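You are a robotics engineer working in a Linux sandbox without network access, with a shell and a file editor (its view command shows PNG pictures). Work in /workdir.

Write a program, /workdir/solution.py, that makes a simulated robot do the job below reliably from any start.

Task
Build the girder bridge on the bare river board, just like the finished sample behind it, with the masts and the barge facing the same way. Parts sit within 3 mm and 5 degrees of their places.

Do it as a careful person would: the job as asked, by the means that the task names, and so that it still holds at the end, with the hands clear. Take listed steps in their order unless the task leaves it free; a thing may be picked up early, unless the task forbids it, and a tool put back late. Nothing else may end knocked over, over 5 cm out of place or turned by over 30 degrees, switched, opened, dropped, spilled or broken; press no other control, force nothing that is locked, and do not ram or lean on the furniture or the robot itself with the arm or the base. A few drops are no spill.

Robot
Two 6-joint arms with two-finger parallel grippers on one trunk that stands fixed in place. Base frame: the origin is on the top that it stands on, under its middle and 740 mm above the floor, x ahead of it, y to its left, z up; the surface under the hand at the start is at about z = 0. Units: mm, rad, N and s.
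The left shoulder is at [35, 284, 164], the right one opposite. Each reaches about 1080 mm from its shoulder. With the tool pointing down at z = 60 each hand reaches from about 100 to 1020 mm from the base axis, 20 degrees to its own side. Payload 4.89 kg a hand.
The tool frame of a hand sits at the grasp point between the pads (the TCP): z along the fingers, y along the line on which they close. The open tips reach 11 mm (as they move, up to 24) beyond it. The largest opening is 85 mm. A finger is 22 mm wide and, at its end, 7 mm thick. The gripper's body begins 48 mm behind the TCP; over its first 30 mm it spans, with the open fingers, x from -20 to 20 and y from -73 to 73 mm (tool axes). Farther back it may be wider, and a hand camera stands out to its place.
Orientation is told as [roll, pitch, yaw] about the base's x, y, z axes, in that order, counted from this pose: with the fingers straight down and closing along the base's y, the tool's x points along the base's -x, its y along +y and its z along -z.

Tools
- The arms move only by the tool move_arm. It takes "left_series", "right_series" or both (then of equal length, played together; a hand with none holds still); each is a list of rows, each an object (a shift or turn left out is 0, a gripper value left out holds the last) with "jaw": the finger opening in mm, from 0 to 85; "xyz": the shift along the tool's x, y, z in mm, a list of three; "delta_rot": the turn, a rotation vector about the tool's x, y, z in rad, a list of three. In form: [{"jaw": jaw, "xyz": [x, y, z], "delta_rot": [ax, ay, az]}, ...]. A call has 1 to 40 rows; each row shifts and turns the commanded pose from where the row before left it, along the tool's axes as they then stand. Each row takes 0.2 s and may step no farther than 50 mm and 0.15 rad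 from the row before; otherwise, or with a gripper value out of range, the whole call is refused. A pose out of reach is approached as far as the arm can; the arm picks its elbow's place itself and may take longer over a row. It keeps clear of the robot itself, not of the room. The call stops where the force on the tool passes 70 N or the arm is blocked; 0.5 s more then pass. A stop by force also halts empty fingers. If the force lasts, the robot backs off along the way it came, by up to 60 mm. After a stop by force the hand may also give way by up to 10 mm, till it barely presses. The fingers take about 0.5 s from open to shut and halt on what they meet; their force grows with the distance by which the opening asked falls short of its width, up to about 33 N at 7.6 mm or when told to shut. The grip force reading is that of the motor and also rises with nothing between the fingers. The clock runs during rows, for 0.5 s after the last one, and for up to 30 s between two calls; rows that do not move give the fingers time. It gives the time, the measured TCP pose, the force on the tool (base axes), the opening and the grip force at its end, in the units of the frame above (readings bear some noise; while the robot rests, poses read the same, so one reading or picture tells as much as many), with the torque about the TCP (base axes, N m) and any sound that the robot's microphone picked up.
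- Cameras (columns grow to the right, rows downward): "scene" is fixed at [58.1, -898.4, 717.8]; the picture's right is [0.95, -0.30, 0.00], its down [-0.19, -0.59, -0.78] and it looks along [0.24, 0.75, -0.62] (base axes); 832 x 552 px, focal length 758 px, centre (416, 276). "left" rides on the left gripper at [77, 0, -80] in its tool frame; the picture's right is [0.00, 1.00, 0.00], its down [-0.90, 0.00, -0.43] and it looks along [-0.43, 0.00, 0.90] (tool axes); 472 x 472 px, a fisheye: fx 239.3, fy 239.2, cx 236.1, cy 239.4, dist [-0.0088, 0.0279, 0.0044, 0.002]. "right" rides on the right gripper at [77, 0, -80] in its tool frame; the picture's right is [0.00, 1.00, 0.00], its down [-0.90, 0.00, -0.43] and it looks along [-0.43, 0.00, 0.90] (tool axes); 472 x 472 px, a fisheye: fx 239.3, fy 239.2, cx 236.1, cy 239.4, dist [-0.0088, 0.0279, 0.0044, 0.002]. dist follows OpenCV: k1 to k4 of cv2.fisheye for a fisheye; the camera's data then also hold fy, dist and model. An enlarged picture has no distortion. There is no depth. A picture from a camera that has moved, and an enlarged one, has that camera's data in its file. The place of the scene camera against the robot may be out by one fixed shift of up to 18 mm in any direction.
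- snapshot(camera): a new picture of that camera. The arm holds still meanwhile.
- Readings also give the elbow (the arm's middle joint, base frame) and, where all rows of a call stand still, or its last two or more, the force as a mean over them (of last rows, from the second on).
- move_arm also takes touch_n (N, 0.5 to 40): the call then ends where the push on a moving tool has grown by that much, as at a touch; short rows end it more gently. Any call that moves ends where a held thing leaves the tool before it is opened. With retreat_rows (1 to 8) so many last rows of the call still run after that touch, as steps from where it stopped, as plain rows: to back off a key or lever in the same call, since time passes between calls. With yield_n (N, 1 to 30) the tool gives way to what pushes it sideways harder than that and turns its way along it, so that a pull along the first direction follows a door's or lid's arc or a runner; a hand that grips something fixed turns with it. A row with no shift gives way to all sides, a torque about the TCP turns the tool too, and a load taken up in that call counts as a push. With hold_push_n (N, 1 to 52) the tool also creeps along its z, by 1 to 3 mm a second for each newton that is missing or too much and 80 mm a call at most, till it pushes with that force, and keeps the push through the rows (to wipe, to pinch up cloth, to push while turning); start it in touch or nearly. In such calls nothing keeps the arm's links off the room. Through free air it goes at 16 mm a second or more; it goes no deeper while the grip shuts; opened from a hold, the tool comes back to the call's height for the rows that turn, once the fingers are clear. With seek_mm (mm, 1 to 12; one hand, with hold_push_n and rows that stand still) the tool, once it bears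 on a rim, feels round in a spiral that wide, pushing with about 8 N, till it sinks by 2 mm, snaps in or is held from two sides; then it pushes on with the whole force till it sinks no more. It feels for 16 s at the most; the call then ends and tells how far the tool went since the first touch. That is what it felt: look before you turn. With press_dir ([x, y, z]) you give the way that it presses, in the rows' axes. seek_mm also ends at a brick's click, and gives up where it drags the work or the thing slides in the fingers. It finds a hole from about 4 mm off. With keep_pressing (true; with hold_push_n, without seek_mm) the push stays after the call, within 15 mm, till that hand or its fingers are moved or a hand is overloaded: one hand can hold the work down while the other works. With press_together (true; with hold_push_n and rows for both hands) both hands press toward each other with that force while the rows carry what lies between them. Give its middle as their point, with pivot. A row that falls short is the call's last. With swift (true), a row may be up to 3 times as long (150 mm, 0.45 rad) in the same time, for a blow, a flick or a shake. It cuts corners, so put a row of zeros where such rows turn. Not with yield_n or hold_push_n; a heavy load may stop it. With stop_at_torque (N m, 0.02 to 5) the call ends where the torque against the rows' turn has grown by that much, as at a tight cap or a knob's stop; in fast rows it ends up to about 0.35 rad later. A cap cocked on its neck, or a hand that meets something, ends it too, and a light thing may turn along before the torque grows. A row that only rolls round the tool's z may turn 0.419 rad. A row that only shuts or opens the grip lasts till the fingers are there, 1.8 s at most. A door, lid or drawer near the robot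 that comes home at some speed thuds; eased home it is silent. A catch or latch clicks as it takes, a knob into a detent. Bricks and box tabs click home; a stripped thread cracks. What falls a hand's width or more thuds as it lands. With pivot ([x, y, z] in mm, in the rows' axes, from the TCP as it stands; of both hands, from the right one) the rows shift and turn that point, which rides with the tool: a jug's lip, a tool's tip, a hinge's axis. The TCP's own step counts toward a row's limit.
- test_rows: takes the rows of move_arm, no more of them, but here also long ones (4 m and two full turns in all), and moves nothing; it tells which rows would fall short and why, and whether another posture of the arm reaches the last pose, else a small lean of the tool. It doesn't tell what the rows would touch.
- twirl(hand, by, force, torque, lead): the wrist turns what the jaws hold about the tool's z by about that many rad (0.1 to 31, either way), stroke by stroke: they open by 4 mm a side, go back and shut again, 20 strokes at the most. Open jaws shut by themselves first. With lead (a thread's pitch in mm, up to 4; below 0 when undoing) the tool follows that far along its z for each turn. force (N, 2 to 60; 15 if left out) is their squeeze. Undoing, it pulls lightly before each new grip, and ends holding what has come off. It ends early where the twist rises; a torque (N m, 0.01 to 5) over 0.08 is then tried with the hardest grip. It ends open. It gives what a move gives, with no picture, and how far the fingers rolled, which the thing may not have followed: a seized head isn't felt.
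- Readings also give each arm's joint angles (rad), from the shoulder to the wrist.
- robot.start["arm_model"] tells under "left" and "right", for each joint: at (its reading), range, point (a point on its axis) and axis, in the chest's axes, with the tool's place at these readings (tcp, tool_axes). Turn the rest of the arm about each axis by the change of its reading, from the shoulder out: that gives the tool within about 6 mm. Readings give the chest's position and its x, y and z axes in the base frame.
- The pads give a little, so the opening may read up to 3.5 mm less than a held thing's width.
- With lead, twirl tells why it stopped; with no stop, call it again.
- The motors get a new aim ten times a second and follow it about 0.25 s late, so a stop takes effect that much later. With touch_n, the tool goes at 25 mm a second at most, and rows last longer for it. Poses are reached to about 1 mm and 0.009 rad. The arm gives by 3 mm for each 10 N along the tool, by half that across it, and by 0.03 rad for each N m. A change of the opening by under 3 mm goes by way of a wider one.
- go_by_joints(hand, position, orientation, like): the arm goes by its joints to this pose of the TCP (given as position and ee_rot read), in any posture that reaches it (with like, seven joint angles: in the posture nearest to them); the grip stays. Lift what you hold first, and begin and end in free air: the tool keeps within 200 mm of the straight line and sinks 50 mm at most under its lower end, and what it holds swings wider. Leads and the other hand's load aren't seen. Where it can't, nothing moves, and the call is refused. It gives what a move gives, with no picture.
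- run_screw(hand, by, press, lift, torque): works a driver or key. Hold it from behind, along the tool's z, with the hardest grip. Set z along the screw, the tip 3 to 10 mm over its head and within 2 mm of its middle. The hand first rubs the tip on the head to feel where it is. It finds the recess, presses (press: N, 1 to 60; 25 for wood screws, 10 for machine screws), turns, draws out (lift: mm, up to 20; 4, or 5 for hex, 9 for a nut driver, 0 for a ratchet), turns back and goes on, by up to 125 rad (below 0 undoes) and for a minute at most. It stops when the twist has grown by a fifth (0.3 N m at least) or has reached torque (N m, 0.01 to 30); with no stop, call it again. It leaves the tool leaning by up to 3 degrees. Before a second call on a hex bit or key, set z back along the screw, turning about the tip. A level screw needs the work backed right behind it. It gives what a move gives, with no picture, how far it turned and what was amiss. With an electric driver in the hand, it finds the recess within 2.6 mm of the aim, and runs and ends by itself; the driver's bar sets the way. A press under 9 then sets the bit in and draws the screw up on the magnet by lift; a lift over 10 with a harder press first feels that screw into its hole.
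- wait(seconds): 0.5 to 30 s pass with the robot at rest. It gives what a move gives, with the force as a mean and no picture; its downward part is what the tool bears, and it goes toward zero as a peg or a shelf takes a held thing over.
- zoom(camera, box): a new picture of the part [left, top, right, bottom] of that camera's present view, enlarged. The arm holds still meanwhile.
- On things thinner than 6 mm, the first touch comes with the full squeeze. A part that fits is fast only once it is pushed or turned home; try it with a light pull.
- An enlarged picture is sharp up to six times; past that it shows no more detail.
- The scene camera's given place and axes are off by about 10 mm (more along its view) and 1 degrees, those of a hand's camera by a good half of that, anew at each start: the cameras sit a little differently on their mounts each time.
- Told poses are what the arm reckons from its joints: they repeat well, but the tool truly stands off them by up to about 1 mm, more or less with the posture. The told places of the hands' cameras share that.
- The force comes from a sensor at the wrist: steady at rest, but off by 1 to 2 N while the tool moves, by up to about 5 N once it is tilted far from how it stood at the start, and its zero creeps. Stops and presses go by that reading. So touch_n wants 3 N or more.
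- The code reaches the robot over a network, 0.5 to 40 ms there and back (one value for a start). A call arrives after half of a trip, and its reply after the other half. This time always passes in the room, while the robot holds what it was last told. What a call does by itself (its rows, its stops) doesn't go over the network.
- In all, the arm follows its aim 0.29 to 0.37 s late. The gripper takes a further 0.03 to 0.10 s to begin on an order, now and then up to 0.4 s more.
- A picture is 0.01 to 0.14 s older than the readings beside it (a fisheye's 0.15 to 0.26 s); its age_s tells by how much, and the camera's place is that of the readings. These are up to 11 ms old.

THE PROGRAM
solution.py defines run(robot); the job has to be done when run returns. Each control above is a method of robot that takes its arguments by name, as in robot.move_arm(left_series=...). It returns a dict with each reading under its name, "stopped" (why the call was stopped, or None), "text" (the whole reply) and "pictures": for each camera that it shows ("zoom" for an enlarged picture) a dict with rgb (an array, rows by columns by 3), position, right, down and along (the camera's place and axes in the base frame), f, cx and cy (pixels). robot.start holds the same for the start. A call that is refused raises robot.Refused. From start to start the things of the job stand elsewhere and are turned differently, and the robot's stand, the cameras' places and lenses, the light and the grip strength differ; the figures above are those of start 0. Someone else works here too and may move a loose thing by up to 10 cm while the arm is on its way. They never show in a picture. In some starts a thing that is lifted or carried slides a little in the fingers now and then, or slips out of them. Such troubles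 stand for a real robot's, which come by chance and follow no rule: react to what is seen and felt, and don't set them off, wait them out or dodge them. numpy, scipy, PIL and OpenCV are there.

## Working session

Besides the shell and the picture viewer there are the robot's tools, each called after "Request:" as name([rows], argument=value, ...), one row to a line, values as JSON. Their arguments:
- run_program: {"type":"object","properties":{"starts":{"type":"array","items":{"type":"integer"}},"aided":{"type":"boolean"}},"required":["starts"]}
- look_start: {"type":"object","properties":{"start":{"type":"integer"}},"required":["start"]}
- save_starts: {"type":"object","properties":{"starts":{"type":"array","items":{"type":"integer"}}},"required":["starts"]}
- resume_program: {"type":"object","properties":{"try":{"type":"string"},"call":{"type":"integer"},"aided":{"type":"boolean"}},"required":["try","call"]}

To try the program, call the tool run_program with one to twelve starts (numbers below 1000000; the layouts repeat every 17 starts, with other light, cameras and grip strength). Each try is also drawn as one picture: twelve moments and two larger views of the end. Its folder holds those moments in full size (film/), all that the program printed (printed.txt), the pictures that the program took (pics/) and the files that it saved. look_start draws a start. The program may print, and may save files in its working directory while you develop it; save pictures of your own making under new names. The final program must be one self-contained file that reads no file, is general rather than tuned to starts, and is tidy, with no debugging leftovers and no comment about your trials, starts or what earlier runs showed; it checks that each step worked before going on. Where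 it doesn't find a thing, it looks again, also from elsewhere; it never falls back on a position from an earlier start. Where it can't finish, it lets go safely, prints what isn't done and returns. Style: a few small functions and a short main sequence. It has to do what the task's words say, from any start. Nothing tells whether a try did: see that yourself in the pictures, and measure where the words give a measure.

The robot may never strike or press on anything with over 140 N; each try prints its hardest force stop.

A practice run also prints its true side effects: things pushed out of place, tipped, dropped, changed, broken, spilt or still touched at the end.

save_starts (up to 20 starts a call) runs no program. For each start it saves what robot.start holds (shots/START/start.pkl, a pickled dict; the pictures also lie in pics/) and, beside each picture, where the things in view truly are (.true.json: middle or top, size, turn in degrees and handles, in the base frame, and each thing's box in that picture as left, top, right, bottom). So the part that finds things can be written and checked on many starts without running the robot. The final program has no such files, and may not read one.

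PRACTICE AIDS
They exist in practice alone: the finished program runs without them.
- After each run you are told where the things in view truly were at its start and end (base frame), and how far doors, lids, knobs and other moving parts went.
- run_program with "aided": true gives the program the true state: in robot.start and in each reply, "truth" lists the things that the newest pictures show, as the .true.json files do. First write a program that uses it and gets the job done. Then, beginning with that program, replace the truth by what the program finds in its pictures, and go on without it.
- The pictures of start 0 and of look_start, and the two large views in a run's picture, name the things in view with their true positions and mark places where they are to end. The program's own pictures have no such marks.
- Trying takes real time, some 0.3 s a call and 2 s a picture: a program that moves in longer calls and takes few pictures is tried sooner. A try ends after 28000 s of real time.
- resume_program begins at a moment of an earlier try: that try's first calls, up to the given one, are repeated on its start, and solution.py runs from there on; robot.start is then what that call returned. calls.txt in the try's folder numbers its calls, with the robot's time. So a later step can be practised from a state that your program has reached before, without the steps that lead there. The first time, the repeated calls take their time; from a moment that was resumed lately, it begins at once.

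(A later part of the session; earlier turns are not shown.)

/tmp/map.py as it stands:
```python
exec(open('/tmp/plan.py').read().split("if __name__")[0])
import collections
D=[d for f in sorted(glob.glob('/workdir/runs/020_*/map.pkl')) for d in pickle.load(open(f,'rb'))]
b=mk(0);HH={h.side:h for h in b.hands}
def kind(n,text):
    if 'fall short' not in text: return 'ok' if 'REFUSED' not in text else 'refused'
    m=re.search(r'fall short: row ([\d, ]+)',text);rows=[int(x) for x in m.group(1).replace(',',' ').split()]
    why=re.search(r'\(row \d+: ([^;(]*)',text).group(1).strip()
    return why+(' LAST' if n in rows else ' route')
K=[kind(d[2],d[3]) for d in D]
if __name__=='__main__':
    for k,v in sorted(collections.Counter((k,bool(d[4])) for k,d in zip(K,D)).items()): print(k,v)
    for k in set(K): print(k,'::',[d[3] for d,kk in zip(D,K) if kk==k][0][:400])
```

View /workdir/runs/022_start69/rel.png

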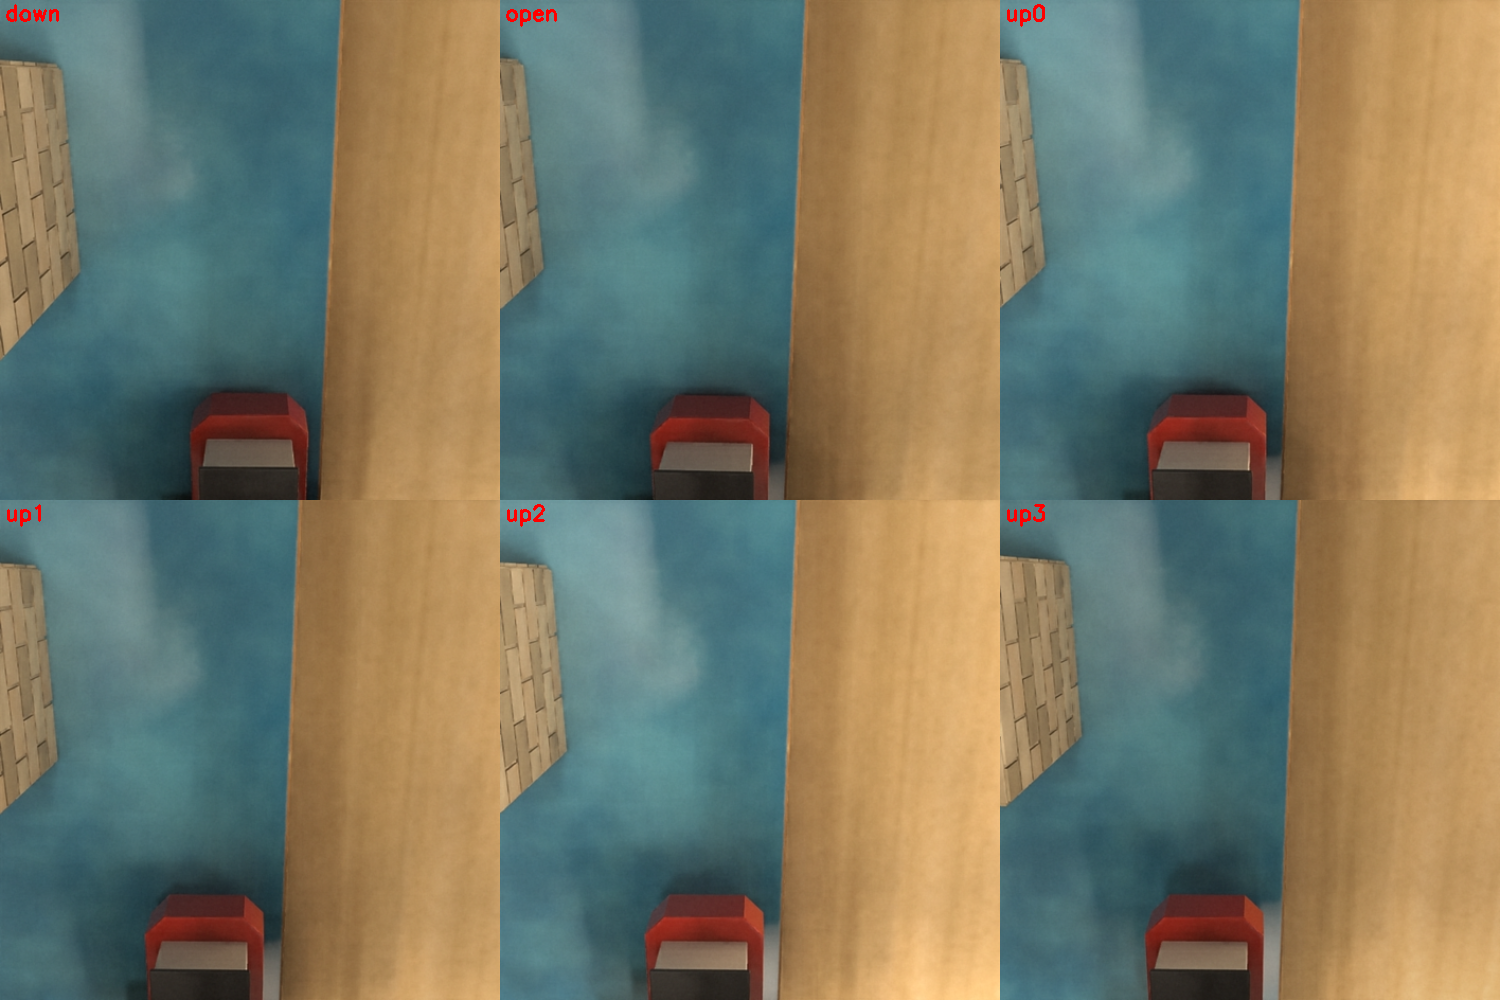

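```bash
cd /workdir; cat > solution.py <<'EOF'
import numpy as np, cv2
def run(robot):
    ims=[]
    def shot(tag, r):
        print(tag, r['right_position'], r['right_ee_rot'], r['right_force'], r['right_torque'], r['right_width'], r['right_gripper_force'], r['stopped'])
        p=robot.zoom(camera='right', box=[191,225,281,315])['pictures']['zoom']['rgb']
        im=cv2.resize(p[...,::-1].copy(),(500,500)); cv2.putText(im,tag,(5,20),0,.7,(0,0,255),2); ims.append(im)
    shot('down', robot.start)
    shot('open', robot.move_arm(right_series=[{'jaw':31.0}]*3))
    shot('up', robot.move_arm(right_series=[{'xyz':[0,0,-5]}]*8+[{'xyz':[0,0,0]}]*2))
    shot('wait', robot.wait(seconds=5))
    s=robot.start['pictures']['scene'] if 'scene' in robot.start['pictures'] else robot.snapshot(camera='scene')['pictures']['scene']
    d=np.array([286,62,70])-np.array(s['position']); u=s['cx']+s['f']*d@s['right']/(d@s['along']); v=s['cy']+s['f']*d@s['down']/(d@s['along'])
    p=robot.zoom(camera='scene', box=[int(u-45),int(v-45),int(u+45),int(v+45)])['pictures']['zoom']['rgb']
    ims.append(cv2.resize(p[...,::-1].copy(),(500,500)))
    shot('wide', robot.move_arm(right_series=[{'jaw':50.0}]*3))
    cv2.imwrite('rel.png', np.vstack([np.hstack(ims[:3]),np.hstack(ims[3:])]))
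EOF
grep -h -A4 "pick barge" runs/0{1,2}*/log.txt | grep -E "pick barge|grip" | paste - - | cut -c1-230 | head -70; grep -l "barge does not sit" runs/*/log.txt
```

```text
[c276 v75 793s] pick barge right (484.1,-286.8,0.0,96.7) cost 1 lean 0.0	[c291 v78 812s]   grip [-0.6  -0.33  0.11 -0.11 -0.27  0.15] 18.0 [-0.1  0.4  0. ]
[c287 v77 772s] pick barge right (556.9,-83.4,0.0,-87.7) cost 0 lean 0.0	[c301 v80 794s]   grip [-0.03  0.49 -0.69 -0.01 -0.1   0.14] 17.9 [0.5 0.3 0.8]
[c284 v77 817s] pick barge right (543.3,-237.6,0.0,-51.1) cost 0 lean 0.0	[c298 v80 841s]   grip [-0.26 -0.33 -0.19 -0.18 -0.11  0.03] 17.9 [ 0.6 -0.5  0.5]
[c393 v104 989s] pick barge right (485.7,-678.5,0.0,-155.7) cost 4.5 lean 0.3	[c406 v107 1011s]   grip [-0.03 -0.25  0.04 -0.5   0.28  0.3 ] 18.0 [ 0.2 -1.3  0.7]
[c428 v117 1107s] pick barge left (455.8,-56.5,0.0,-91.1) cost 3 lean 0.0	[c444 v120 1130s]   grip [ 0.42  0.39  0.53 -0.19 -0.1  -0.34] 58.8 [-0.6  0.1 -0.1]
[c289 v77 795s] pick barge left (538.1,-87.9,0.0,-74.4) cost 0 lean 0.0	[c356 v97 923s] pick barge left (525.9,8.8,0.0,-77.0) cost 0 lean 0.0
[c375 v100 952s]   grip [-0.38  0.2   0.32  0.11  0.    0.29] 17.9 [ 0.9 -0.4  0.9]	[c359 v94 921s] pick barge right (548.4,-164.3,0.0,102.0) cost 0 lean 0.0
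[c372 v97 937s]   grip [ 0.43  0.02  0.2   0.    0.33 -0.05] 18.0 [-0.3 -0.3 -0.1]	[c287 v79 757s] pick barge right (472.4,-40.4,0.0,-49.7) cost 0 lean 0.0
[c301 v82 780s]   grip [ 0.03 -0.04 -0.21 -0.02  0.02  0.26] 18.1 [-0.5 -0.4  0.6]	[c417 v114 1083s] pick barge left (365.4,101.9,8.8,142.8 up [-0.26 -0.11  0.96]) cost 6.15 lean 0.29
[c454 v124 1180s] pick barge left (362.2,102.6,17.5,-37.6 up [-0.26  0.1  -0.96]) cost 6.79 lean 0.45	[c467 v127 1209s]   grip [-0.17  0.21 -0.54  0.02  0.12 -0.48] 18.1 [ 1.   0.6 -0.4]
[c593 v165 1516s] pick barge left (294.2,89.6,13.3,-168.9) cost 7.07 lean 0.02	[c630 v175 1589s] pick barge left (294.0,90.0,21.8,10.5 up [ 0.02 -0.04 -1.  ]) cost 7.69 lean 0.05
[c646 v178 1615s]   grip [-0.42 -0.05 -0.88  0.04 -0.17  0.01] 58.8 [0.4 0.2 0.2]	[c732 v197 1863s] pick barge right (493.3,-34.8,16.2,121.1 up [-0.24  0.06 -0.97]) cost 2.17 lean 0.29
[c746 v200 1887s]   grip [ 0.15  0.43 -0.68  0.29 -0.03  0.17] 18.1 [-0.5  1.3  2.6]	[c794 v209 2042s] pick barge left (490.1,-70.0,0.3,119.9) cost 0 lean 0.0
[c811 v212 2063s]   grip [ 0.19  0.63 -0.68  0.3   0.19 -0.06] 18.1 [-0.3  0.3 -0.5]	[c892 v232 2244s] pick barge left (355.6,136.2,0.0,98.5) cost 11.25 lean 0.55
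[c906 v235 2266s]   grip [-0.04  0.82 -4.85  0.51  0.2  -0.02] 46.4 [ 4.4 -2.  12. ]	[c300 v80 835s] pick barge left (540.9,-157.2,0.0,-35.7) cost 0 lean 0.0
[c316 v83 858s]   grip [-0.63 -0.17 -0.54 -0.24 -0.01  0.07] 17.9 [-0.1  0.8  0.5]	[c367 v97 984s] pick barge left (357.7,75.4,12.7,52.7) cost 4.8 lean 0.01
[c403 v107 1064s] pick barge left (358.1,75.5,21.8,-127.4 up [-0.  0. -1.]) cost 4.71 lean 0.18	[c439 v117 1143s] pick barge left (358.1,75.8,13.0,52.6) cost 4.76 lean 0.0
[c475 v127 1216s] pick barge left (357.9,75.5,21.5,-127.3 up [-0.01 -0.   -1.  ]) cost 4.78 lean 0.01	[c489 v130 1243s]   grip [ 0.37  0.15  0.1  -0.19  0.26 -0.07] 17.9 [ 0.  -0.3  0.1]
[c579 v149 1497s] pick barge right (527.1,-124.7,16.3,60.8 up [-0.23  0.03 -0.97]) cost 1.48 lean 0.12	[c594 v152 1527s]   grip [ 0.38 -0.2   0.14 -0.2   0.26 -0.17] 17.9 [0.  0.  0.1]
[c639 v160 1692s] pick barge left (530.4,0.2,0.3,120.0) cost 0 lean 0.0	[c706 v180 1832s] pick barge left (437.4,8.9,0.0,105.3) cost 0 lean 0.0
[c720 v183 1850s]   grip [-0.32  0.28 -0.34 -0.14  0.11  0.03] 17.9 [0.1 0.  1. ]	[c279 v78 808s] pick barge right (440.3,-150.0,0.0,-27.1) cost 0 lean 0.0
[c293 v81 830s]   grip [-0.01 -0.13 -0.19 -0.02 -0.1  -0.02] 17.9 [ 0.6 -1.2  0.5]	[c349 v95 966s] pick barge right (194.7,58.2,12.4,95.2) cost 7.7 lean 0.18
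[c388 v105 1058s] pick barge right (195.0,58.8,21.2,-84.6 up [-0.01 -0.   -1.  ]) cost 4.79 lean 0.01	[c404 v108 1088s]   grip [ 0.43 -0.4   0.1  -0.13  0.36  0.07] 17.9 [ 0.3 -0.2  0.4]
[c495 v128 1365s] pick barge left (367.6,-34.2,15.8,-60.9 up [-0.23 -0.06 -0.97]) cost 1.33 lean 0.08	[c512 v131 1402s]   grip [-0.26 -0.34  0.41  0.01  0.17  0.33] 17.9 [-0.5 -1.1 -0.5]
[c558 v139 1562s] pick barge right (369.9,-39.6,0.1,-89.9) cost 0 lean 0.0	[c572 v142 1586s]   grip [ 0.28  0.43 -0.   -0.14  0.14  0.11] 17.9 [ 0.7 -0.4  0.6]
[c627 v156 1715s] pick barge right (336.7,-23.4,8.5,-15.9 up [-0.   -1.    0.01]) cost 3.2 lean 0.17	[c641 v159 1743s]   grip [-0.34 -0.5  -0.35 -0.33 -0.   -0.23] 19.4 [ 0.7 -0.2  0.7]
[c687 v167 1875s] pick barge left (370.0,-120.2,0.4,29.7) cost 0 lean 0.0	[c700 v170 1892s]   grip [-0.23 -0.08 -0.84 -0.16  0.32 -0.21] 17.9 [ 0.1 -1.2 -0.4]
[c751 v184 1993s] pick barge left (228.5,74.7,12.4,74.4) cost 4.08 lean 0.02	[c788 v194 2058s] pick barge left (228.2,74.3,20.9,-105.8 up [ 0.01 -0.   -1.  ]) cost 4.54 lean 0.01
[c801 v197 2074s]   grip [-0.34  0.54 -0.71 -0.06  0.02  0.07] 17.9 [ 0.2 -1.4 -1.1]	[c893 v216 2347s] pick barge right (372.7,-125.8,15.2,120.0 up [-0.23  0.01 -0.97]) cost 2.17 lean 0.29
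[c906 v219 2371s]   grip [ 0.06 -0.46  0.22 -0.07 -0.22  0.32] 17.9 [1.3 0.1 0.6]	[c950 v227 2539s] pick barge left (330.2,-33.9,0.0,90.1) cost 0 lean 0.0
[c966 v230 2565s]   grip [-0.04  0.08  0.12 -0.13  0.26 -0.15] 17.9 [ 0.4 -1.2 -0.3]	[c164 v48 533s] pick barge right (553.2,-108.9,0.0,-99.3) cost 4.5 lean 0.3
[c178 v51 577s]   grip [ 0.1   0.55  1.15 -0.1   0.2  -0.33] 18.4 [ 0.  -0.1 -0.3]	[c288 v79 844s] pick barge right (542.5,-18.8,0.0,-63.4) cost 0 lean 0.0
[c305 v82 870s]   grip [ 0.08 -0.27 -0.14 -0.25  0.31 -0.45] 18.1 [-0.3 -0.1  1.1]	[c284 v78 680s] pick barge right (485.1,-286.5,0.0,97.4) cost 1 lean 0.0
[c299 v81 700s]   grip [ 0.34  0.06 -0.43  0.01  0.13 -0.11] 18.0 [-0.4  0.4 -0.4]	[c355 v95 838s] pick barge right (248.6,14.2,12.2,91.1) cost 4.77 lean 0.0
[c394 v105 913s] pick barge right (248.6,14.2,21.3,-88.8 up [-0.01 -0.01 -1.  ]) cost 4.79 lean 0.01	[c440 v116 1009s] pick barge right (248.9,14.3,21.7,-88.9 up [-0.   -0.03 -1.  ]) cost 4.86 lean 0.03
[c483 v127 1115s] pick barge right (248.2,13.7,21.7,-89.0 up [ 0.01  0.02 -1.  ]) cost 5.33 lean 0.02	[c526 v138 1216s] pick barge right (248.3,13.7,21.4,-88.9 up [ 0.01 -0.   -1.  ]) cost 5.55 lean 0.01
[c564 v148 1297s] pick barge right (248.3,13.9,12.6,91.1) cost 4.78 lean 0.01	[c602 v158 1376s] pick barge right (248.3,13.8,21.5,-88.9 up [ 0.01  0.   -1.  ]) cost 6.28 lean 0.01
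[c640 v168 1450s] pick barge right (248.4,14.0,12.5,91.2) cost 4.01 lean 0.0	[c287 v80 854s] pick barge right (531.6,-133.0,0.0,-111.3) cost 0 lean 0.0
[c300 v83 875s]   grip [-0.11 -0.11 -0.72 -0.   -0.28  0.17] 17.8 [ 0.3  0.7 -0.3]	[c374 v103 1073s] pick barge right (402.5,42.1,7.5,130.0 up [0.19 0.26 0.95]) cost 5.87 lean 0.22
[c387 v106 1099s]   grip [-0.01  0.24 -0.34 -0.09  0.23 -0.02] 58.8 [ 0.2  0.2 -0.1]	[c412 v112 1149s] pick barge right (489.9,40.1,0.3,120.1) cost 1 lean 0.0
[c425 v115 1169s]   grip [ 0.02  0.49 -0.08 -0.11  0.14  0.04] 17.8 [-0.5  0.8  0.8]	[c363 v99 1004s] pick barge right (480.7,-187.3,0.0,-66.4) cost 0 lean 0.0
[c377 v102 1027s]   grip [-0.1   0.02 -0.53 -0.13  0.32  0.19] 18.1 [-0.2  0.1  0.2]	[c509 v140 1390s] pick barge right (401.5,43.6,7.7,137.7 up [0.23 0.18 0.96]) cost 5.95 lean 0.24
[c525 v143 1419s]   grip [-0.57 -0.    0.09  0.2   0.    0.23] 59.2 [-0.6  0.  -0.8]	[c548 v149 1466s] pick barge right (449.7,119.9,0.5,120.3) cost 0 lean 0.0
[c561 v152 1485s]   grip [ 0.56  0.13 -0.46 -0.01  0.04 -0.13] 18.1 [-0.7 -0.2 -0.3]	[c296 v80 802s] pick barge right (557.1,-82.3,0.0,-87.9) cost 0 lean 0.0
[c310 v83 824s]   grip [ 0.16  0.02  0.   -0.24 -0.1  -0.  ] 18.0 [-0.7 -0.8  0.5]	[c365 v97 947s] pick barge right (375.0,22.9,12.5,132.2) cost 4.56 lean 0.01
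[c378 v100 973s]   grip [ 0.34  0.1   0.28  0.09  0.39 -0.02] 58.9 [-1.4 -0.1  0.8]	[c404 v106 1025s] pick barge right (209.8,-119.6,0.3,119.9) cost 0 lean 0.0
[c417 v109 1043s]   grip [ 0.23 -0.46  0.31 -0.2   0.13 -0.1 ] 18.0 [-0.3 -0.4  1.2]	[c481 v126 1198s] pick barge right (237.9,-64.2,0.0,95.5) cost 3 lean 0.0
[c497 v129 1218s]   grip [-0.56  0.39  0.17  0.23 -0.24  0.03] 58.9 [-1.4 -0.3  0.3]	[c304 v82 1016s] pick barge right (543.6,-237.1,0.0,-50.6) cost 0 lean 0.0
[c322 v85 1047s]   grip [ 0.45 -0.35 -0.53  0.1  -0.28  0.18] 18.0 [-0.2  0.8 -0.1]	[c364 v102 959s] pick barge left (529.1,-97.1,0.0,-96.6) cost 0 lean 0.0
[c378 v105 984s]   grip [-0.14 -0.11  0.29  0.02  0.05  0.05] 18.1 [-1.5  0.9  0.4]	[c262 v70 679s] pick barge right (485.3,-679.9,0.0,-155.8) cost 4.5 lean 0.3
[c278 v73 703s]   grip [-0.53  0.14 -0.35 -0.21 -0.18  0.04] 18.1 [1.1 0.4 1. ]	[c351 v92 913s] pick barge left (455.7,-56.0,0.0,-91.4) cost 0 lean 0.0
[c364 v95 935s]   grip [-0.44  0.09  0.4   0.1  -0.02 -0.05] 18.0 [-0.2  0.1  0.2]	[c379 v100 1002s] pick barge left (537.5,-88.0,0.0,-73.9) cost 0 lean 0.0
[c392 v103 1028s]   grip [ 0.24 -0.01 -0.14  0.15 -0.15 -0.11] 18.0 [-0.4 -0.2  0.2]	[c444 v117 1162s] pick barge left (291.9,67.7,14.7,104.5 up [0.01 0.31 0.95]) cost 6.15 lean 0.04
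[c460 v120 1197s]   grip [ 0.18 -0.26 -0.23 -0.03 -0.11 -0.  ] 58.7 [ 0.1  0.  -0.8]	[c483 v126 1241s] pick barge left (210.4,120.7,0.5,119.2) cost 0 lean 0.0
[c551 v146 1387s] pick barge left (230.3,217.2,0.0,122.4) cost 11.25 lean 0.55	[c566 v149 1411s]   grip [ 0.76  0.53 -2.01 -0.15 -0.12 -0.28] 0.0 [-3.3  1.   8.3]
[c632 v166 1617s] pick barge right (255.2,260.0,0.0,77.4) cost 7.5 lean 0.3	[c648 v169 1639s]   grip [ 0.04 -0.1  -0.01 -0.07  0.11 -0.17] 58.7 [0.9 0.1 2.9]
[c442 v119 1180s] pick barge right (549.4,-162.6,0.0,102.6) cost 2 lean 0.0	[c455 v122 1198s]   grip [0.17 0.05 0.06 0.16 0.   0.  ] 17.8 [ 0.2  0.1 -0.1]
[c285 v77 819s] pick barge right (508.5,5.1,0.0,-98.7) cost 1 lean 0.0	[c301 v80 845s]   grip [ 0.3   0.04  0.13 -0.26  0.13 -0.13] 18.0 [0.6 0.5 0.3]
[c413 v111 1226s] pick barge right (471.9,-40.3,0.0,-49.2) cost 0 lean 0.0	[c485 v132 1384s] pick barge right (463.0,-122.2,0.0,-38.8) cost 2 lean 0.0
[c499 v135 1408s]   grip [ 0.1   0.29 -0.21 -0.12 -0.01 -0.32] 18.1 [-0.1  0.1  0. ]	[c289 v80 843s] pick barge left (543.2,-157.7,0.0,-35.3) cost 0 lean 0.0
[c303 v83 864s]   grip [-0.33  0.04  0.08 -0.27 -0.1   0.23] 18.1 [-0.6  0.6  1. ]	[c354 v97 987s] pick barge left (410.1,87.5,10.7,29.0) cost 4.16 lean 0.04
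[c373 v100 1021s]   grip [-0.01 -0.93  0.11  0.06  0.33  0.17] 18.4 [0.5 0.2 0.8]	[c398 v106 1071s] pick barge left (490.7,-0.4,0.3,30.0) cost 0 lean 0.0
[c411 v109 1090s]   grip [ 0.26 -1.01 -0.17  0.3  -0.13 -0.2 ] 18.1 [-0.1  0.3  0.3]	[c280 v78 785s] pick barge right (550.4,-255.6,0.0,-104.9) cost 2 lean 0.0
[c296 v81 811s]   grip [ 0.05  0.17 -0.47  0.23 -0.22  0.01] 18.0 [-0.2  0.4 -0.4]	[c262 v72 793s] pick barge right (439.3,-150.2,0.0,-26.8) cost 0 lean 0.0
[c276 v75 820s]   grip [-0.38  0.14 -0.07  0.1   0.02 -0.31] 18.1 [ 0.8 -0.2 -0.6]	[c289 v80 855s] pick barge left (552.4,-108.9,0.0,-99.7) cost 4.5 lean 0.3
[c358 v101 1014s] pick barge left (570.4,-52.6,0.0,-95.0) cost 3 lean 0.0	[c374 v104 1040s]   grip [-0.48 -0.04  0.29  0.12 -0.11  0.25] 58.7 [0.6 0.  0.3]
[c878 v197 2601s] pick barge right (543.3,-18.2,0.0,-63.4) cost 0 lean 0.0	[c891 v200 2616s]   grip [ 0.02 -0.35  0.45  0.32  0.02  0.08] 18.0 [ 0.1 -0.2  0.4]
[c947 v214 2750s] pick barge right (488.6,-64.9,8.2,-98.0 up [-0.02  1.    0.  ]) cost 4.07 lean 0.02	[c960 v217 2773s]   grip [ 0.36 -0.35  0.2  -0.04 -0.08 -0.08] 11.9 [ 0.4 -0.4  0. ]
[c288 v78 848s] pick barge right (484.3,-286.8,0.0,96.1) cost 1 lean 0.0	[c301 v81 867s]   grip [-0.18 -0.09  0.09  0.29 -0.01 -0.27] 17.9 [ 0.1 -0.3  0. ]
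[c300 v80 902s] pick barge right (531.4,-133.8,0.0,-111.3) cost 0 lean 0.0	[c313 v83 926s]   grip [ 0.19  0.13 -0.53  0.24 -0.12 -0.09] 18.0 [0.5 0.1 0.1]
runs/021_start69/log.txt
runs/021_start80/log.txt
```

Request:
resume_program(try="021_start69", call=322)

```text
start 69: the program ran to its end; ended at 553 s after 11 calls; force stops 0; side effects: gb barge is still touched; picture: runs/023_start69/film.png
truly, at the start (base frame, mm): stone pier middle [456.0, 2.0, 26.0], turned -129.0 degrees; red barge middle [531.0, -135.0, 10.0], turned -111.0 degrees; stone abutment middle [154.0, -194.0, 31.0], turned -154.0 degrees; track deck middle [555.0, -301.0, 9.0], turned -91.0 degrees; green top brace middle [328.0, -338.0, 5.0], turned -157.0 degrees; catenary mast middle [556.0, 95.0, 43.0], turned -85.0 degrees; green side girder middle [225.0, -289.0, 35.0], turned -98.0 degrees; green side girder middle [422.0, -280.0, 35.0], turned 90.0 degrees; stone abutment middle [612.0, 237.0, 31.0], turned -151.0 degrees; track deck middle [450.0, 175.0, 9.0], turned -82.0 degrees; green top brace middle [461.0, 341.0, 5.0], turned 113.0 degrees; catenary mast middle [524.0, 166.0, 43.0], turned -112.0 degrees; green side girder middle [186.0, 291.0, 35.0], turned 77.0 degrees; green side girder middle [318.0, 346.0, 35.0], turned 93.0 degrees; river board middle [329.0, 0.0, 10.0], turned -90.0 degrees; black headlamp middle [456.0, 527.0, 10.0], turned 160.0 degrees
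truly, at the end (base frame, mm): stone pier middle [340.0, -1.0, 38.0], turned -91.0 degrees; red barge middle [298.0, 63.0, 65.0], turned 90.0 degrees; stone abutment middle [337.0, -161.0, 43.0], turned -91.0 degrees; track deck middle [555.0, -301.0, 9.0], turned -91.0 degrees; green top brace middle [328.0, -338.0, 5.0], turned -157.0 degrees; catenary mast middle [556.0, 95.0, 43.0], turned -85.0 degrees; green side girder middle [225.0, -289.0, 35.0], turned -98.0 degrees; green side girder middle [422.0, -280.0, 35.0], turned 90.0 degrees; stone abutment middle [342.0, 159.0, 43.0], turned 89.0 degrees; track deck middle [450.0, 175.0, 9.0], turned -82.0 degrees; green top brace middle [461.0, 341.0, 5.0], turned 113.0 degrees; catenary mast middle [524.0, 166.0, 43.0], turned -112.0 degrees; green side girder middle [186.0, 291.0, 35.0], turned 77.0 degrees; green side girder middle [318.0, 346.0, 35.0], turned 93.0 degrees; river board middle [334.0, -1.0, 10.0], turned -91.0 degrees
down [280.4, 61.3, 39.1] [0.0, 0.004, 1.572] [0.0, 1.2, 1.0] [-0.06, -0.03, 0.0] 18.0 40.9 stopped in row 17 (right hand): the force on the tool changed by as much as was asked; the commanded pose now lies on the row's line, as far along as the tool got
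open [279.9, 61.2, 38.8] [0.003, 0.0, 1.572] [-2.3, 2.7, -0.1] [0.0, -0.04, -0.02] 30.8 0.1 None
up [280.2, 60.2, 78.6] [0.0, 0.003, 1.573] [0.0, -0.1, -0.4] [0.03, 0.01, -0.01] 31.2 0.0 None
wait [280.2, 60.2, 78.5] [0.0, 0.003, 1.573] [0.0, -0.2, -0.4] [0.04, 0.0, -0.01] 31.2 0.0 None
wide [280.2, 60.2, 79.4] [0.0, 0.003, 1.573] [-0.4, 0.2, -0.8] [-0.01, -0.05, -0.01] 50.0 0.2 None
```

View /workdir/runs/023_start69/rel.png

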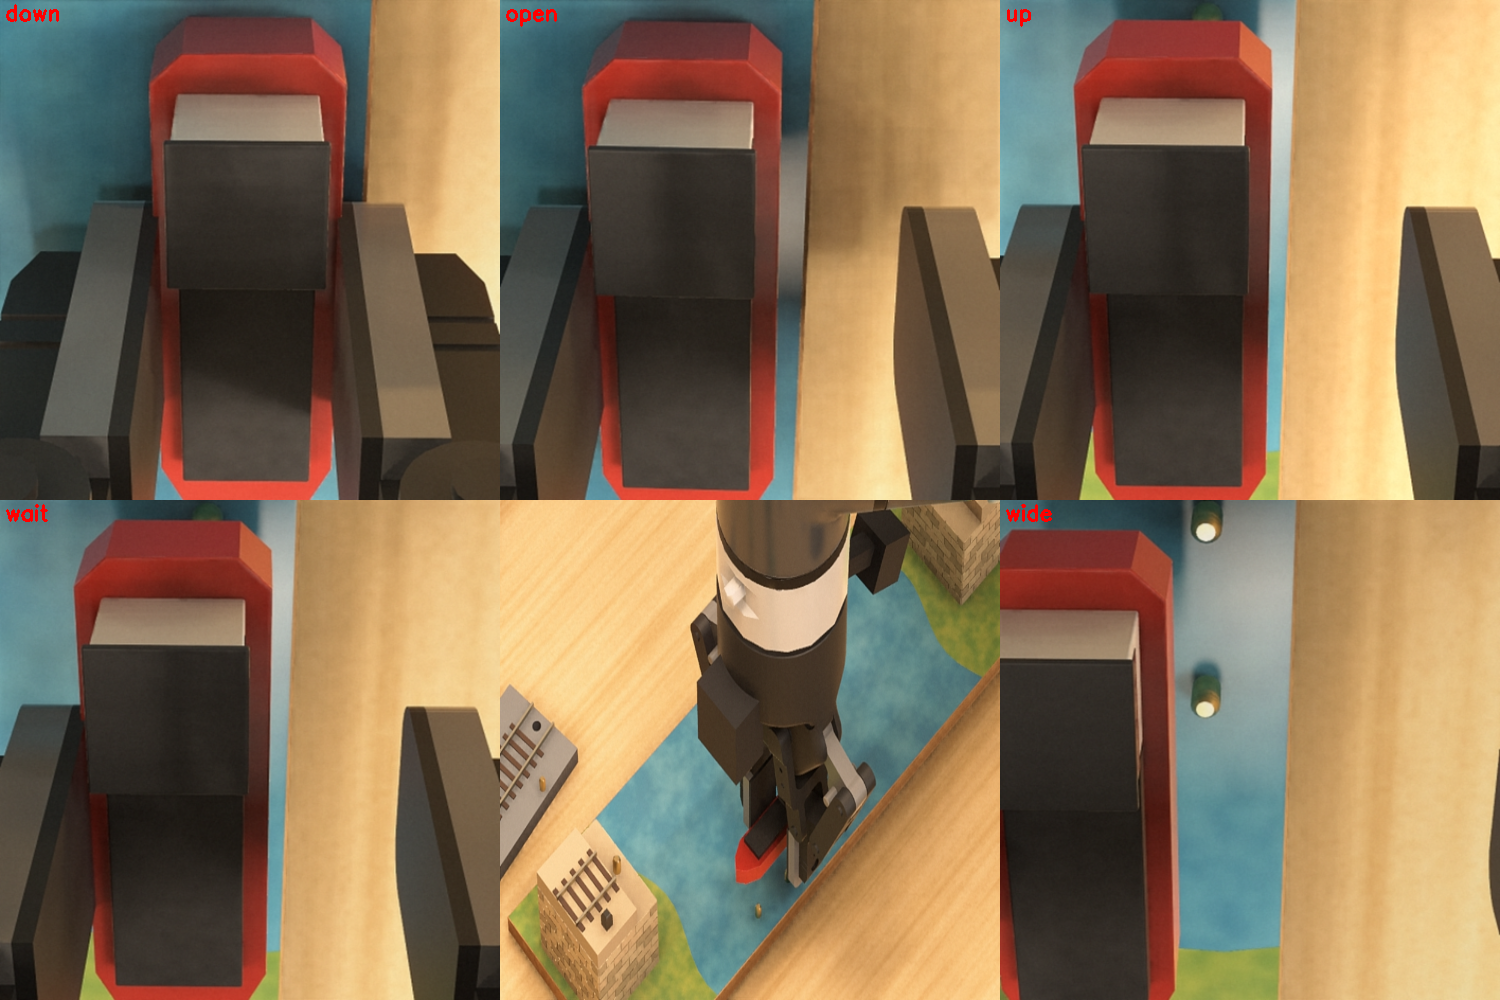

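```bash
cd /workdir; cp runs/021_start69/solution.py /tmp/solution021.py; ls runs | tail -3
```

```text
021_start84
022_start69
023_start69
```

```bash
cd /workdir; grep -c "does not sit\|does not stand" runs/0*/log.txt | grep -v ":0"; cat > solution.py <<'EOF'
import numpy as np, cv2
def run(robot):
    ims=[]
    def shot(tag, r):
        print(tag, r['right_position'], r['right_ee_rot'], r['right_force'], r['right_torque'], r['right_width'], r['right_gripper_force'], r['stopped'])
        p=robot.zoom(camera='right', box=[181,215,291,325])['pictures']['zoom']['rgb']
        im=cv2.resize(p[...,::-1].copy(),(400,400)); cv2.putText(im,tag,(5,20),0,.7,(0,0,255),2); ims.append(im)
    Z=[{'xyz':[0,0,0]}]*2
    shot('relax', robot.move_arm(right_series=[{'jaw':17.5}]*3))
    shot('open', robot.move_arm(right_series=[{'jaw':31.0}]*3))
    shot('tw+', robot.move_arm(right_series=[{'delta_rot':[0,0,.1]}]+Z))
    shot('tw-', robot.move_arm(right_series=[{'delta_rot':[0,0,-.1]}]*2+Z))
    shot('tw0', robot.move_arm(right_series=[{'delta_rot':[0,0,.1]}]+Z))
    shot('up', robot.move_arm(right_series=[{'xyz':[0,0,-5]}]*8+Z))
    cv2.imwrite('rel.png', np.vstack([np.hstack(ims[:3]),np.hstack(ims[3:])]))
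EOF
```

```text
runs/016_start5/log.txt:6
runs/017_start45/log.txt:1
runs/017_start46/log.txt:1
runs/017_start48/log.txt:1
runs/021_start69/log.txt:1
runs/021_start80/log.txt:1
```

Request:
resume_program(try="021_start69", call=322)

```text
start 69: the program ran to its end; ended at 551 s after 12 calls; force stops 0; side effects: none; picture: runs/024_start69/film.png
truly, at the start (base frame, mm): stone pier middle [456.0, 2.0, 26.0], turned -129.0 degrees; red barge middle [531.0, -135.0, 10.0], turned -111.0 degrees; stone abutment middle [154.0, -194.0, 31.0], turned -154.0 degrees; track deck middle [555.0, -301.0, 9.0], turned -91.0 degrees; green top brace middle [328.0, -338.0, 5.0], turned -157.0 degrees; catenary mast middle [556.0, 95.0, 43.0], turned -85.0 degrees; green side girder middle [225.0, -289.0, 35.0], turned -98.0 degrees; green side girder middle [422.0, -280.0, 35.0], turned 90.0 degrees; stone abutment middle [612.0, 237.0, 31.0], turned -151.0 degrees; track deck middle [450.0, 175.0, 9.0], turned -82.0 degrees; green top brace middle [461.0, 341.0, 5.0], turned 113.0 degrees; catenary mast middle [524.0, 166.0, 43.0], turned -112.0 degrees; green side girder middle [186.0, 291.0, 35.0], turned 77.0 degrees; green side girder middle [318.0, 346.0, 35.0], turned 93.0 degrees; river board middle [329.0, 0.0, 10.0], turned -90.0 degrees; black headlamp middle [456.0, 527.0, 10.0], turned 160.0 degrees
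truly, at the end (base frame, mm): stone pier middle [340.0, -1.0, 38.0], turned -91.0 degrees; red barge middle [286.0, 63.0, 22.0], turned 89.0 degrees; stone abutment middle [337.0, -161.0, 43.0], turned -91.0 degrees; track deck middle [555.0, -301.0, 9.0], turned -91.0 degrees; green top brace middle [328.0, -338.0, 5.0], turned -157.0 degrees; catenary mast middle [556.0, 95.0, 43.0], turned -85.0 degrees; green side girder middle [225.0, -289.0, 35.0], turned -98.0 degrees; green side girder middle [422.0, -280.0, 35.0], turned 90.0 degrees; stone abutment middle [342.0, 158.0, 43.0], turned 90.0 degrees; track deck middle [450.0, 175.0, 9.0], turned -82.0 degrees; green top brace middle [461.0, 341.0, 5.0], turned 113.0 degrees; catenary mast middle [524.0, 166.0, 43.0], turned -112.0 degrees; green side girder middle [186.0, 291.0, 35.0], turned 77.0 degrees; green side girder middle [318.0, 346.0, 35.0], turned 93.0 degrees; river board middle [334.0, -1.0, 10.0], turned -91.0 degrees
relax [281.2, 60.9, 39.0] [0.0, 0.002, 1.572] [2.3, 1.0, 0.4] [-0.04, -0.11, 0.0] 17.6 1.3 None
open [279.8, 60.6, 38.9] [0.0, 0.004, 1.572] [-2.0, 0.5, -0.6] [-0.1, 0.01, -0.03] 30.4 0.1 None
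tw+ [280.3, 60.5, 39.0] [0.0, 0.002, 1.476] [-0.2, 0.2, -0.4] [-0.01, -0.03, 0.0] 30.8 0.1 None
tw- [280.2, 60.5, 38.9] [0.0, 0.003, 1.675] [-0.4, 0.8, -0.4] [-0.09, -0.05, -0.02] 30.8 0.2 None
tw0 [280.2, 60.5, 38.9] [0.0, 0.003, 1.574] [-0.6, 0.4, -0.7] [-0.05, -0.09, -0.01] 30.8 0.0 None
up [280.1, 60.8, 78.7] [0.0, 0.003, 1.574] [-0.1, 0.1, -0.8] [0.0, 0.01, -0.01] 30.8 0.0 None
```

View /workdir/runs/024_start69/rel.png

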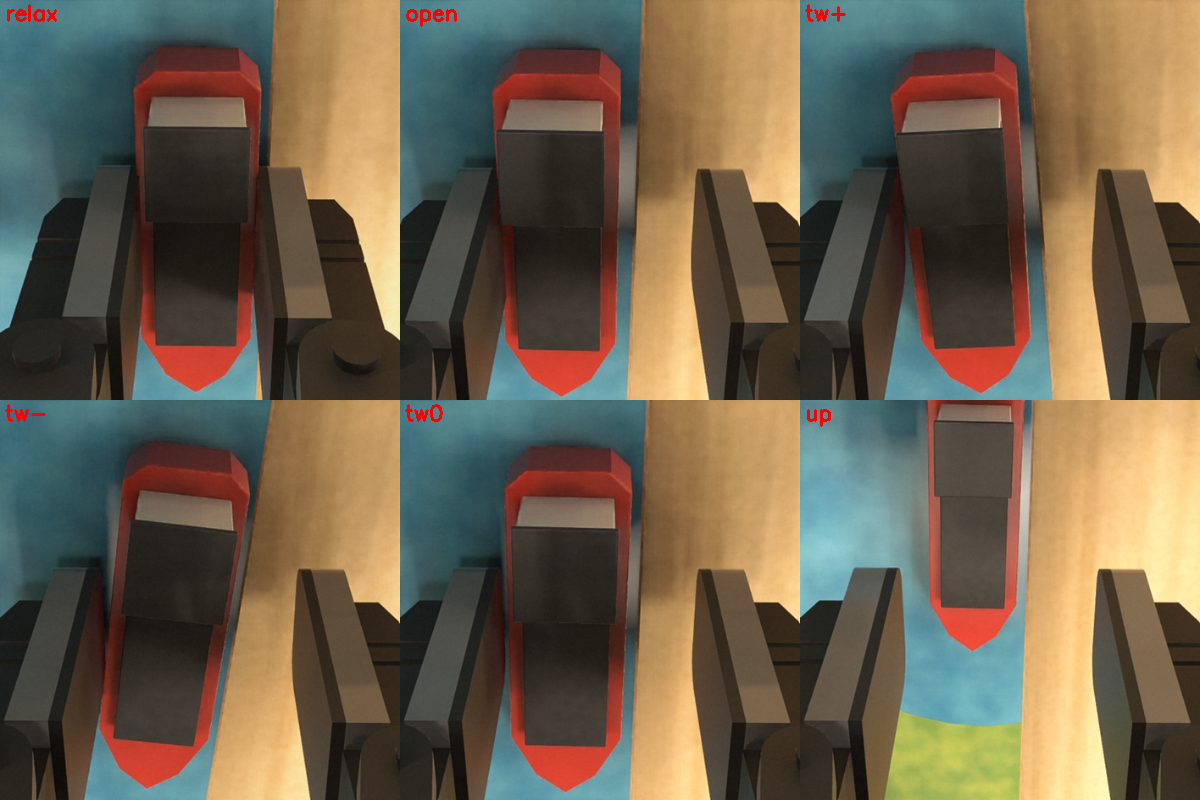

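```bash
cd /workdir; for r in 016_start5 017_start45 017_start46 017_start48; do echo == $r; grep -B5 "does not sit\|does not stand" runs/$r/log.txt | cut -c1-170 | head -14; done
```

```text
== 016_start5
[c442 v118 1128s]   down [-0.63  0.06  8.07 -0.43 -0.25 -0.31] [0.1 0.  3.6] True
[c445 v118 1133s]   >> test left hand would fall short: row 3 (row 3: the arm would meet the robot's body; short by 30.0 mm and 0.0 rad; no clear posture reaches the last
[c446 v118 1133s]   >> test left hand would fall short: row 3 (row 3: the arm would meet the robot's body; short by 30.0 mm and 0.0 rad; no clear posture reaches the last
[c452 v120 1139s]   remeasure pier (208.7,-54.8,-0.0,-0.2) 0.37
[c452 v120 1139s]   lost pier (210.0,-52.3,0.0,-0.0)
[c452 v120 1139s] TROUBLE the pier does not stand where it was put
--
[c681 v183 1617s]   load [ 0.    0.04  0.36  0.13 -0.04 -0.15] 0.94 [-1.35  0.26 -5.88  0.79 -4.65 -0.21] 0.68
[c682 v183 1619s]   settled [ 0.05  0.11 11.38  0.2  -0.05 -0.29] [-0.1  0.1  1.5]
[c683 v183 1622s]   down [ 0.35  0.11  7.98  0.2  -0.05 -0.29] [0.2 0.1 3.1] True
[c691 v185 1632s]   remeasure pier (211.1,-11.9,0.0,-0.3) 0.46
[c691 v185 1632s]   lost pier (210.0,-12.4,0.0,-0.0)
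[c691 v185 1632s] TROUBLE the pier does not stand where it was put
--
== 017_start45
[c670 v181 1728s]   load [-0.57  0.49 -0.62 -0.2   0.87  0.06] 0.65
[c672 v181 1733s]   settled [ 0.08  0.36 11.08 -0.05 -0.23 -0.14] [0.1 0.5 0.9]
[c673 v181 1736s]   down [ 0.07  0.74 10.88  0.29 -0.18 -0.14] [-0.8  1.   2.2] True
[c681 v183 1747s]   remeasure barge (493.9,-33.9,-0.0,-59.7) 0.42
[c681 v183 1747s]   lost barge (490.0,-29.9,0.0,-60.0)
[c681 v183 1747s] TROUBLE the barge does not stand where it was put
== 017_start46
[c517 v133 1367s]   load [ 0.16  0.26  0.2   0.09 -0.98  0.08] 0.66
[c519 v133 1373s]   settled [ 0.32 -0.14 11.09 -0.05  0.08  0.05] [ 0.3 -0.4 -0.1]
[c520 v133 1376s]   down [ 0.11  0.24  9.86  0.12 -0.1   0.05] [ 0.1 -0.5  0. ] True
[c528 v135 1386s]   remeasure barge (530.2,-124.5,0.0,-122.2) 0.35
[c528 v135 1386s]   lost barge (530.0,-119.9,0.0,-120.0)
[c528 v135 1386s] TROUBLE the barge does not stand where it was put
== 017_start48
[c830 v200 2191s]   load [-0.45  0.38  0.62 -0.15 -0.39 -0.04] 0.61
[c833 v200 2196s]   settled [-0.44 -0.14 10.81 -0.1  -0.32 -0.21] [1.3 0.1 0.2]
[c834 v200 2199s]   down [-0.44 -0.09 10.01  0.01 -0.32 -0.2 ] [ 1.7 -0.2  1.4] True
[c842 v202 2207s]   remeasure barge (371.6,-124.3,-0.0,-64.1) 0.36
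[c842 v202 2207s]   lost barge (370.0,-120.1,0.0,-60.0)
[c842 v202 2207s] TROUBLE the barge does not stand where it was put
```

```bash
cd /workdir; cat > solution.py <<'EOF'
import numpy as np
def run(robot):
    Z=[{'xyz':[0,0,0]}]*3
    robot.move_arm(right_series=[{'jaw':31.0}]*3)
    robot.move_arm(right_series=[{'delta_rot':[0,0,-.08]}]+Z)
    robot.move_arm(right_series=[{'xyz':[0,0,-13],'delta_rot':[0,0,.08/3]}]*3+Z)
EOF
cat /tmp/plan.py; cat dev/map.py
```

```text
exec(open('/workdir/dev/env.py').read())
class R: pass
Bench.gets_to=lambda self,hand,hover,tool: True
def direct_grip(b,parts,goal): return next(direct_grips(b,parts,goal),None)
def from_run(run,call=None):
    C=pickle.load(open(f'/workdir/runs/{run}/checkpoints.pkl','rb'));S=pickle.loads(C[call or max(C)]);b=mk(int(run.split('start')[1])%17)
    b.board.T,b.sample.T,b.back=S['board'],S['sample'],S['back']
    for p,(T,seat) in zip(b.places,S['places']): p.T,p.seat=T,seat
    b.loose=[Part(BYNAME[n],T) for n,T in S['loose']];b.trimmings=[Part(BYNAME[n],T) for n,T in S['trimmings']];return b
def mk(s):
    r=R();r.start=pickle.load(open(f'/workdir/shots/{s}/start.pkl','rb'))
    b=Bench(r);P=truth(s);b.board.T=[p for p in P if p.kind is BOARD][0].T;b.loose=[p for p in P if p.kind is not BOARD]
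    b.sample.T=b.board.T@pose(0,335);b.back=corners(b.sample,0)[:,0].max()-5
    return b
if __name__=='__main__':
  for s in map(int,sys.argv[1:]):
    b=mk(s);out=[];t=time.time();tr=0
    for pl in b.places:
        goal=b.board.T@pl.seat
        g=direct_grip(b,[p for p in b.loose if p.kind is pl.kind],goal)
        if g is None:
            out.append(pl.kind.name[:3]+':NONE');b.loose.remove([p for p in b.loose if p.kind is pl.kind][0])
        else:
            rl=clearances(b,g.part);turn=best_turn(b,g,goal)
            b.active=h=g.hand;b.loose.remove(g.part);h.T=g.part.T@g.tool;h.load=g.part;h.held=inv(g.tool);h.width=g.width
            t1=time.time();rs=b.low_routes(h,pose(z=HOVER)@goal@turn@g.tool);tr+=time.time()-t1
            z=np.array([(T@h.held)[2,3] for T in rs[0]]) if rs else np.zeros(1)
            out.append(f"{pl.kind.name[:3]}:{g.hand.side[0]}{g.cost:.0f}/{hindrance(b,rl,g,g.part.T)}/{hindrance(b,rl,g,goal@turn)}".replace('0/0/0','')+f"[{len(z)},{(z<20).mean():.1f},{z.max():.0f}]");h.load=None
        pl.T=goal
    print(s,' '.join(out),round(time.time()-t),round(tr),flush=True)

import zlib as _zl
def run(robot):
    rng = np.random.default_rng(_zl.crc32(robot.start['pictures']['left']['rgb'].tobytes()))
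    b = Bench(robot); b.back = 750
    for h in b.hands: b.park(h)
    out = []; t0 = _tm.time()
    for h in b.hands:
        h.go(h.rest(400)); n = 0
        while n < 450 and _tm.time() - t0 < 900:
            c = [h.base[:2], h.other.base[:2], np.zeros(2)][rng.integers(3)]
            a, r = rng.uniform(-2.0, 2.0), rng.uniform(95, 290)
            p = c + r * np.array([np.cos(a), np.sin(a)])
            if p[0] < 20: continue
            T = pose(*p, rng.uniform(0, 50), rng.uniform(-3.15, 3.15), rng.choice([0, 0, rng.uniform(0, 1.05), rng.uniform(0, 1.05)])) @ pose(yaw=rng.uniform(-3.15, 3.15)) @ DOWN
            radius, *_, bend, spin = h.posture(T)
            if not (radius > 170 and abs(bend) < 1.15 and abs(spin) < 2.95 and np.linalg.norm(h.links(T)[-1] - h.base) < 803): continue
            if Relief(b.bodies(), 3).rise(h.outline(T)) > 20: continue
            hover = T @ pose(z=-50)
            route = b.high_routes(h, hover)[1]
            rows = h.rows(route[::-1][::len(route) // 20 + 1][::-1] + [T], 1000, 3)
            try: text = robot.test_rows(**{h.side + '_series': rows})['text']
            except robot.Refused as e: text = 'REFUSED ' + str(e)
            out.append((h.side, T, len(rows), text, h.reaches(T))); n += 1
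        h.go(h.rest(620))
        _pk.dump(out, open('map.pkl', 'wb'))
    print(len(out))
```

Request:
resume_program(try="021_start69", call=322)

```text
start 69: the program ran to its end; ended at 546 s after 3 calls; force stops 0; side effects: none; picture: runs/025_start69/film.png
truly, at the start (base frame, mm): stone pier middle [456.0, 2.0, 26.0], turned -129.0 degrees; red barge middle [531.0, -135.0, 10.0], turned -111.0 degrees; stone abutment middle [154.0, -194.0, 31.0], turned -154.0 degrees; track deck middle [555.0, -301.0, 9.0], turned -91.0 degrees; green top brace middle [328.0, -338.0, 5.0], turned -157.0 degrees; catenary mast middle [556.0, 95.0, 43.0], turned -85.0 degrees; green side girder middle [225.0, -289.0, 35.0], turned -98.0 degrees; green side girder middle [422.0, -280.0, 35.0], turned 90.0 degrees; stone abutment middle [612.0, 237.0, 31.0], turned -151.0 degrees; track deck middle [450.0, 175.0, 9.0], turned -82.0 degrees; green top brace middle [461.0, 341.0, 5.0], turned 113.0 degrees; catenary mast middle [524.0, 166.0, 43.0], turned -112.0 degrees; green side girder middle [186.0, 291.0, 35.0], turned 77.0 degrees; green side girder middle [318.0, 346.0, 35.0], turned 93.0 degrees; river board middle [329.0, 0.0, 10.0], turned -90.0 degrees; black headlamp middle [456.0, 527.0, 10.0], turned 160.0 degrees
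truly, at the end (base frame, mm): stone pier middle [340.0, -1.0, 38.0], turned -91.0 degrees; red barge middle [286.0, 65.0, 22.0], turned 90.0 degrees; stone abutment middle [337.0, -161.0, 43.0], turned -91.0 degrees; track deck middle [555.0, -301.0, 9.0], turned -91.0 degrees; green top brace middle [328.0, -338.0, 5.0], turned -157.0 degrees; catenary mast middle [556.0, 95.0, 43.0], turned -85.0 degrees; green side girder middle [225.0, -289.0, 35.0], turned -98.0 degrees; green side girder middle [422.0, -280.0, 35.0], turned 90.0 degrees; stone abutment middle [342.0, 159.0, 43.0], turned 89.0 degrees; track deck middle [450.0, 175.0, 9.0], turned -82.0 degrees; green top brace middle [461.0, 341.0, 5.0], turned 113.0 degrees; catenary mast middle [524.0, 166.0, 43.0], turned -112.0 degrees; green side girder middle [186.0, 291.0, 35.0], turned 77.0 degrees; green side girder middle [318.0, 346.0, 35.0], turned 93.0 degrees; river board middle [333.0, -1.0, 10.0], turned -91.0 degrees
```

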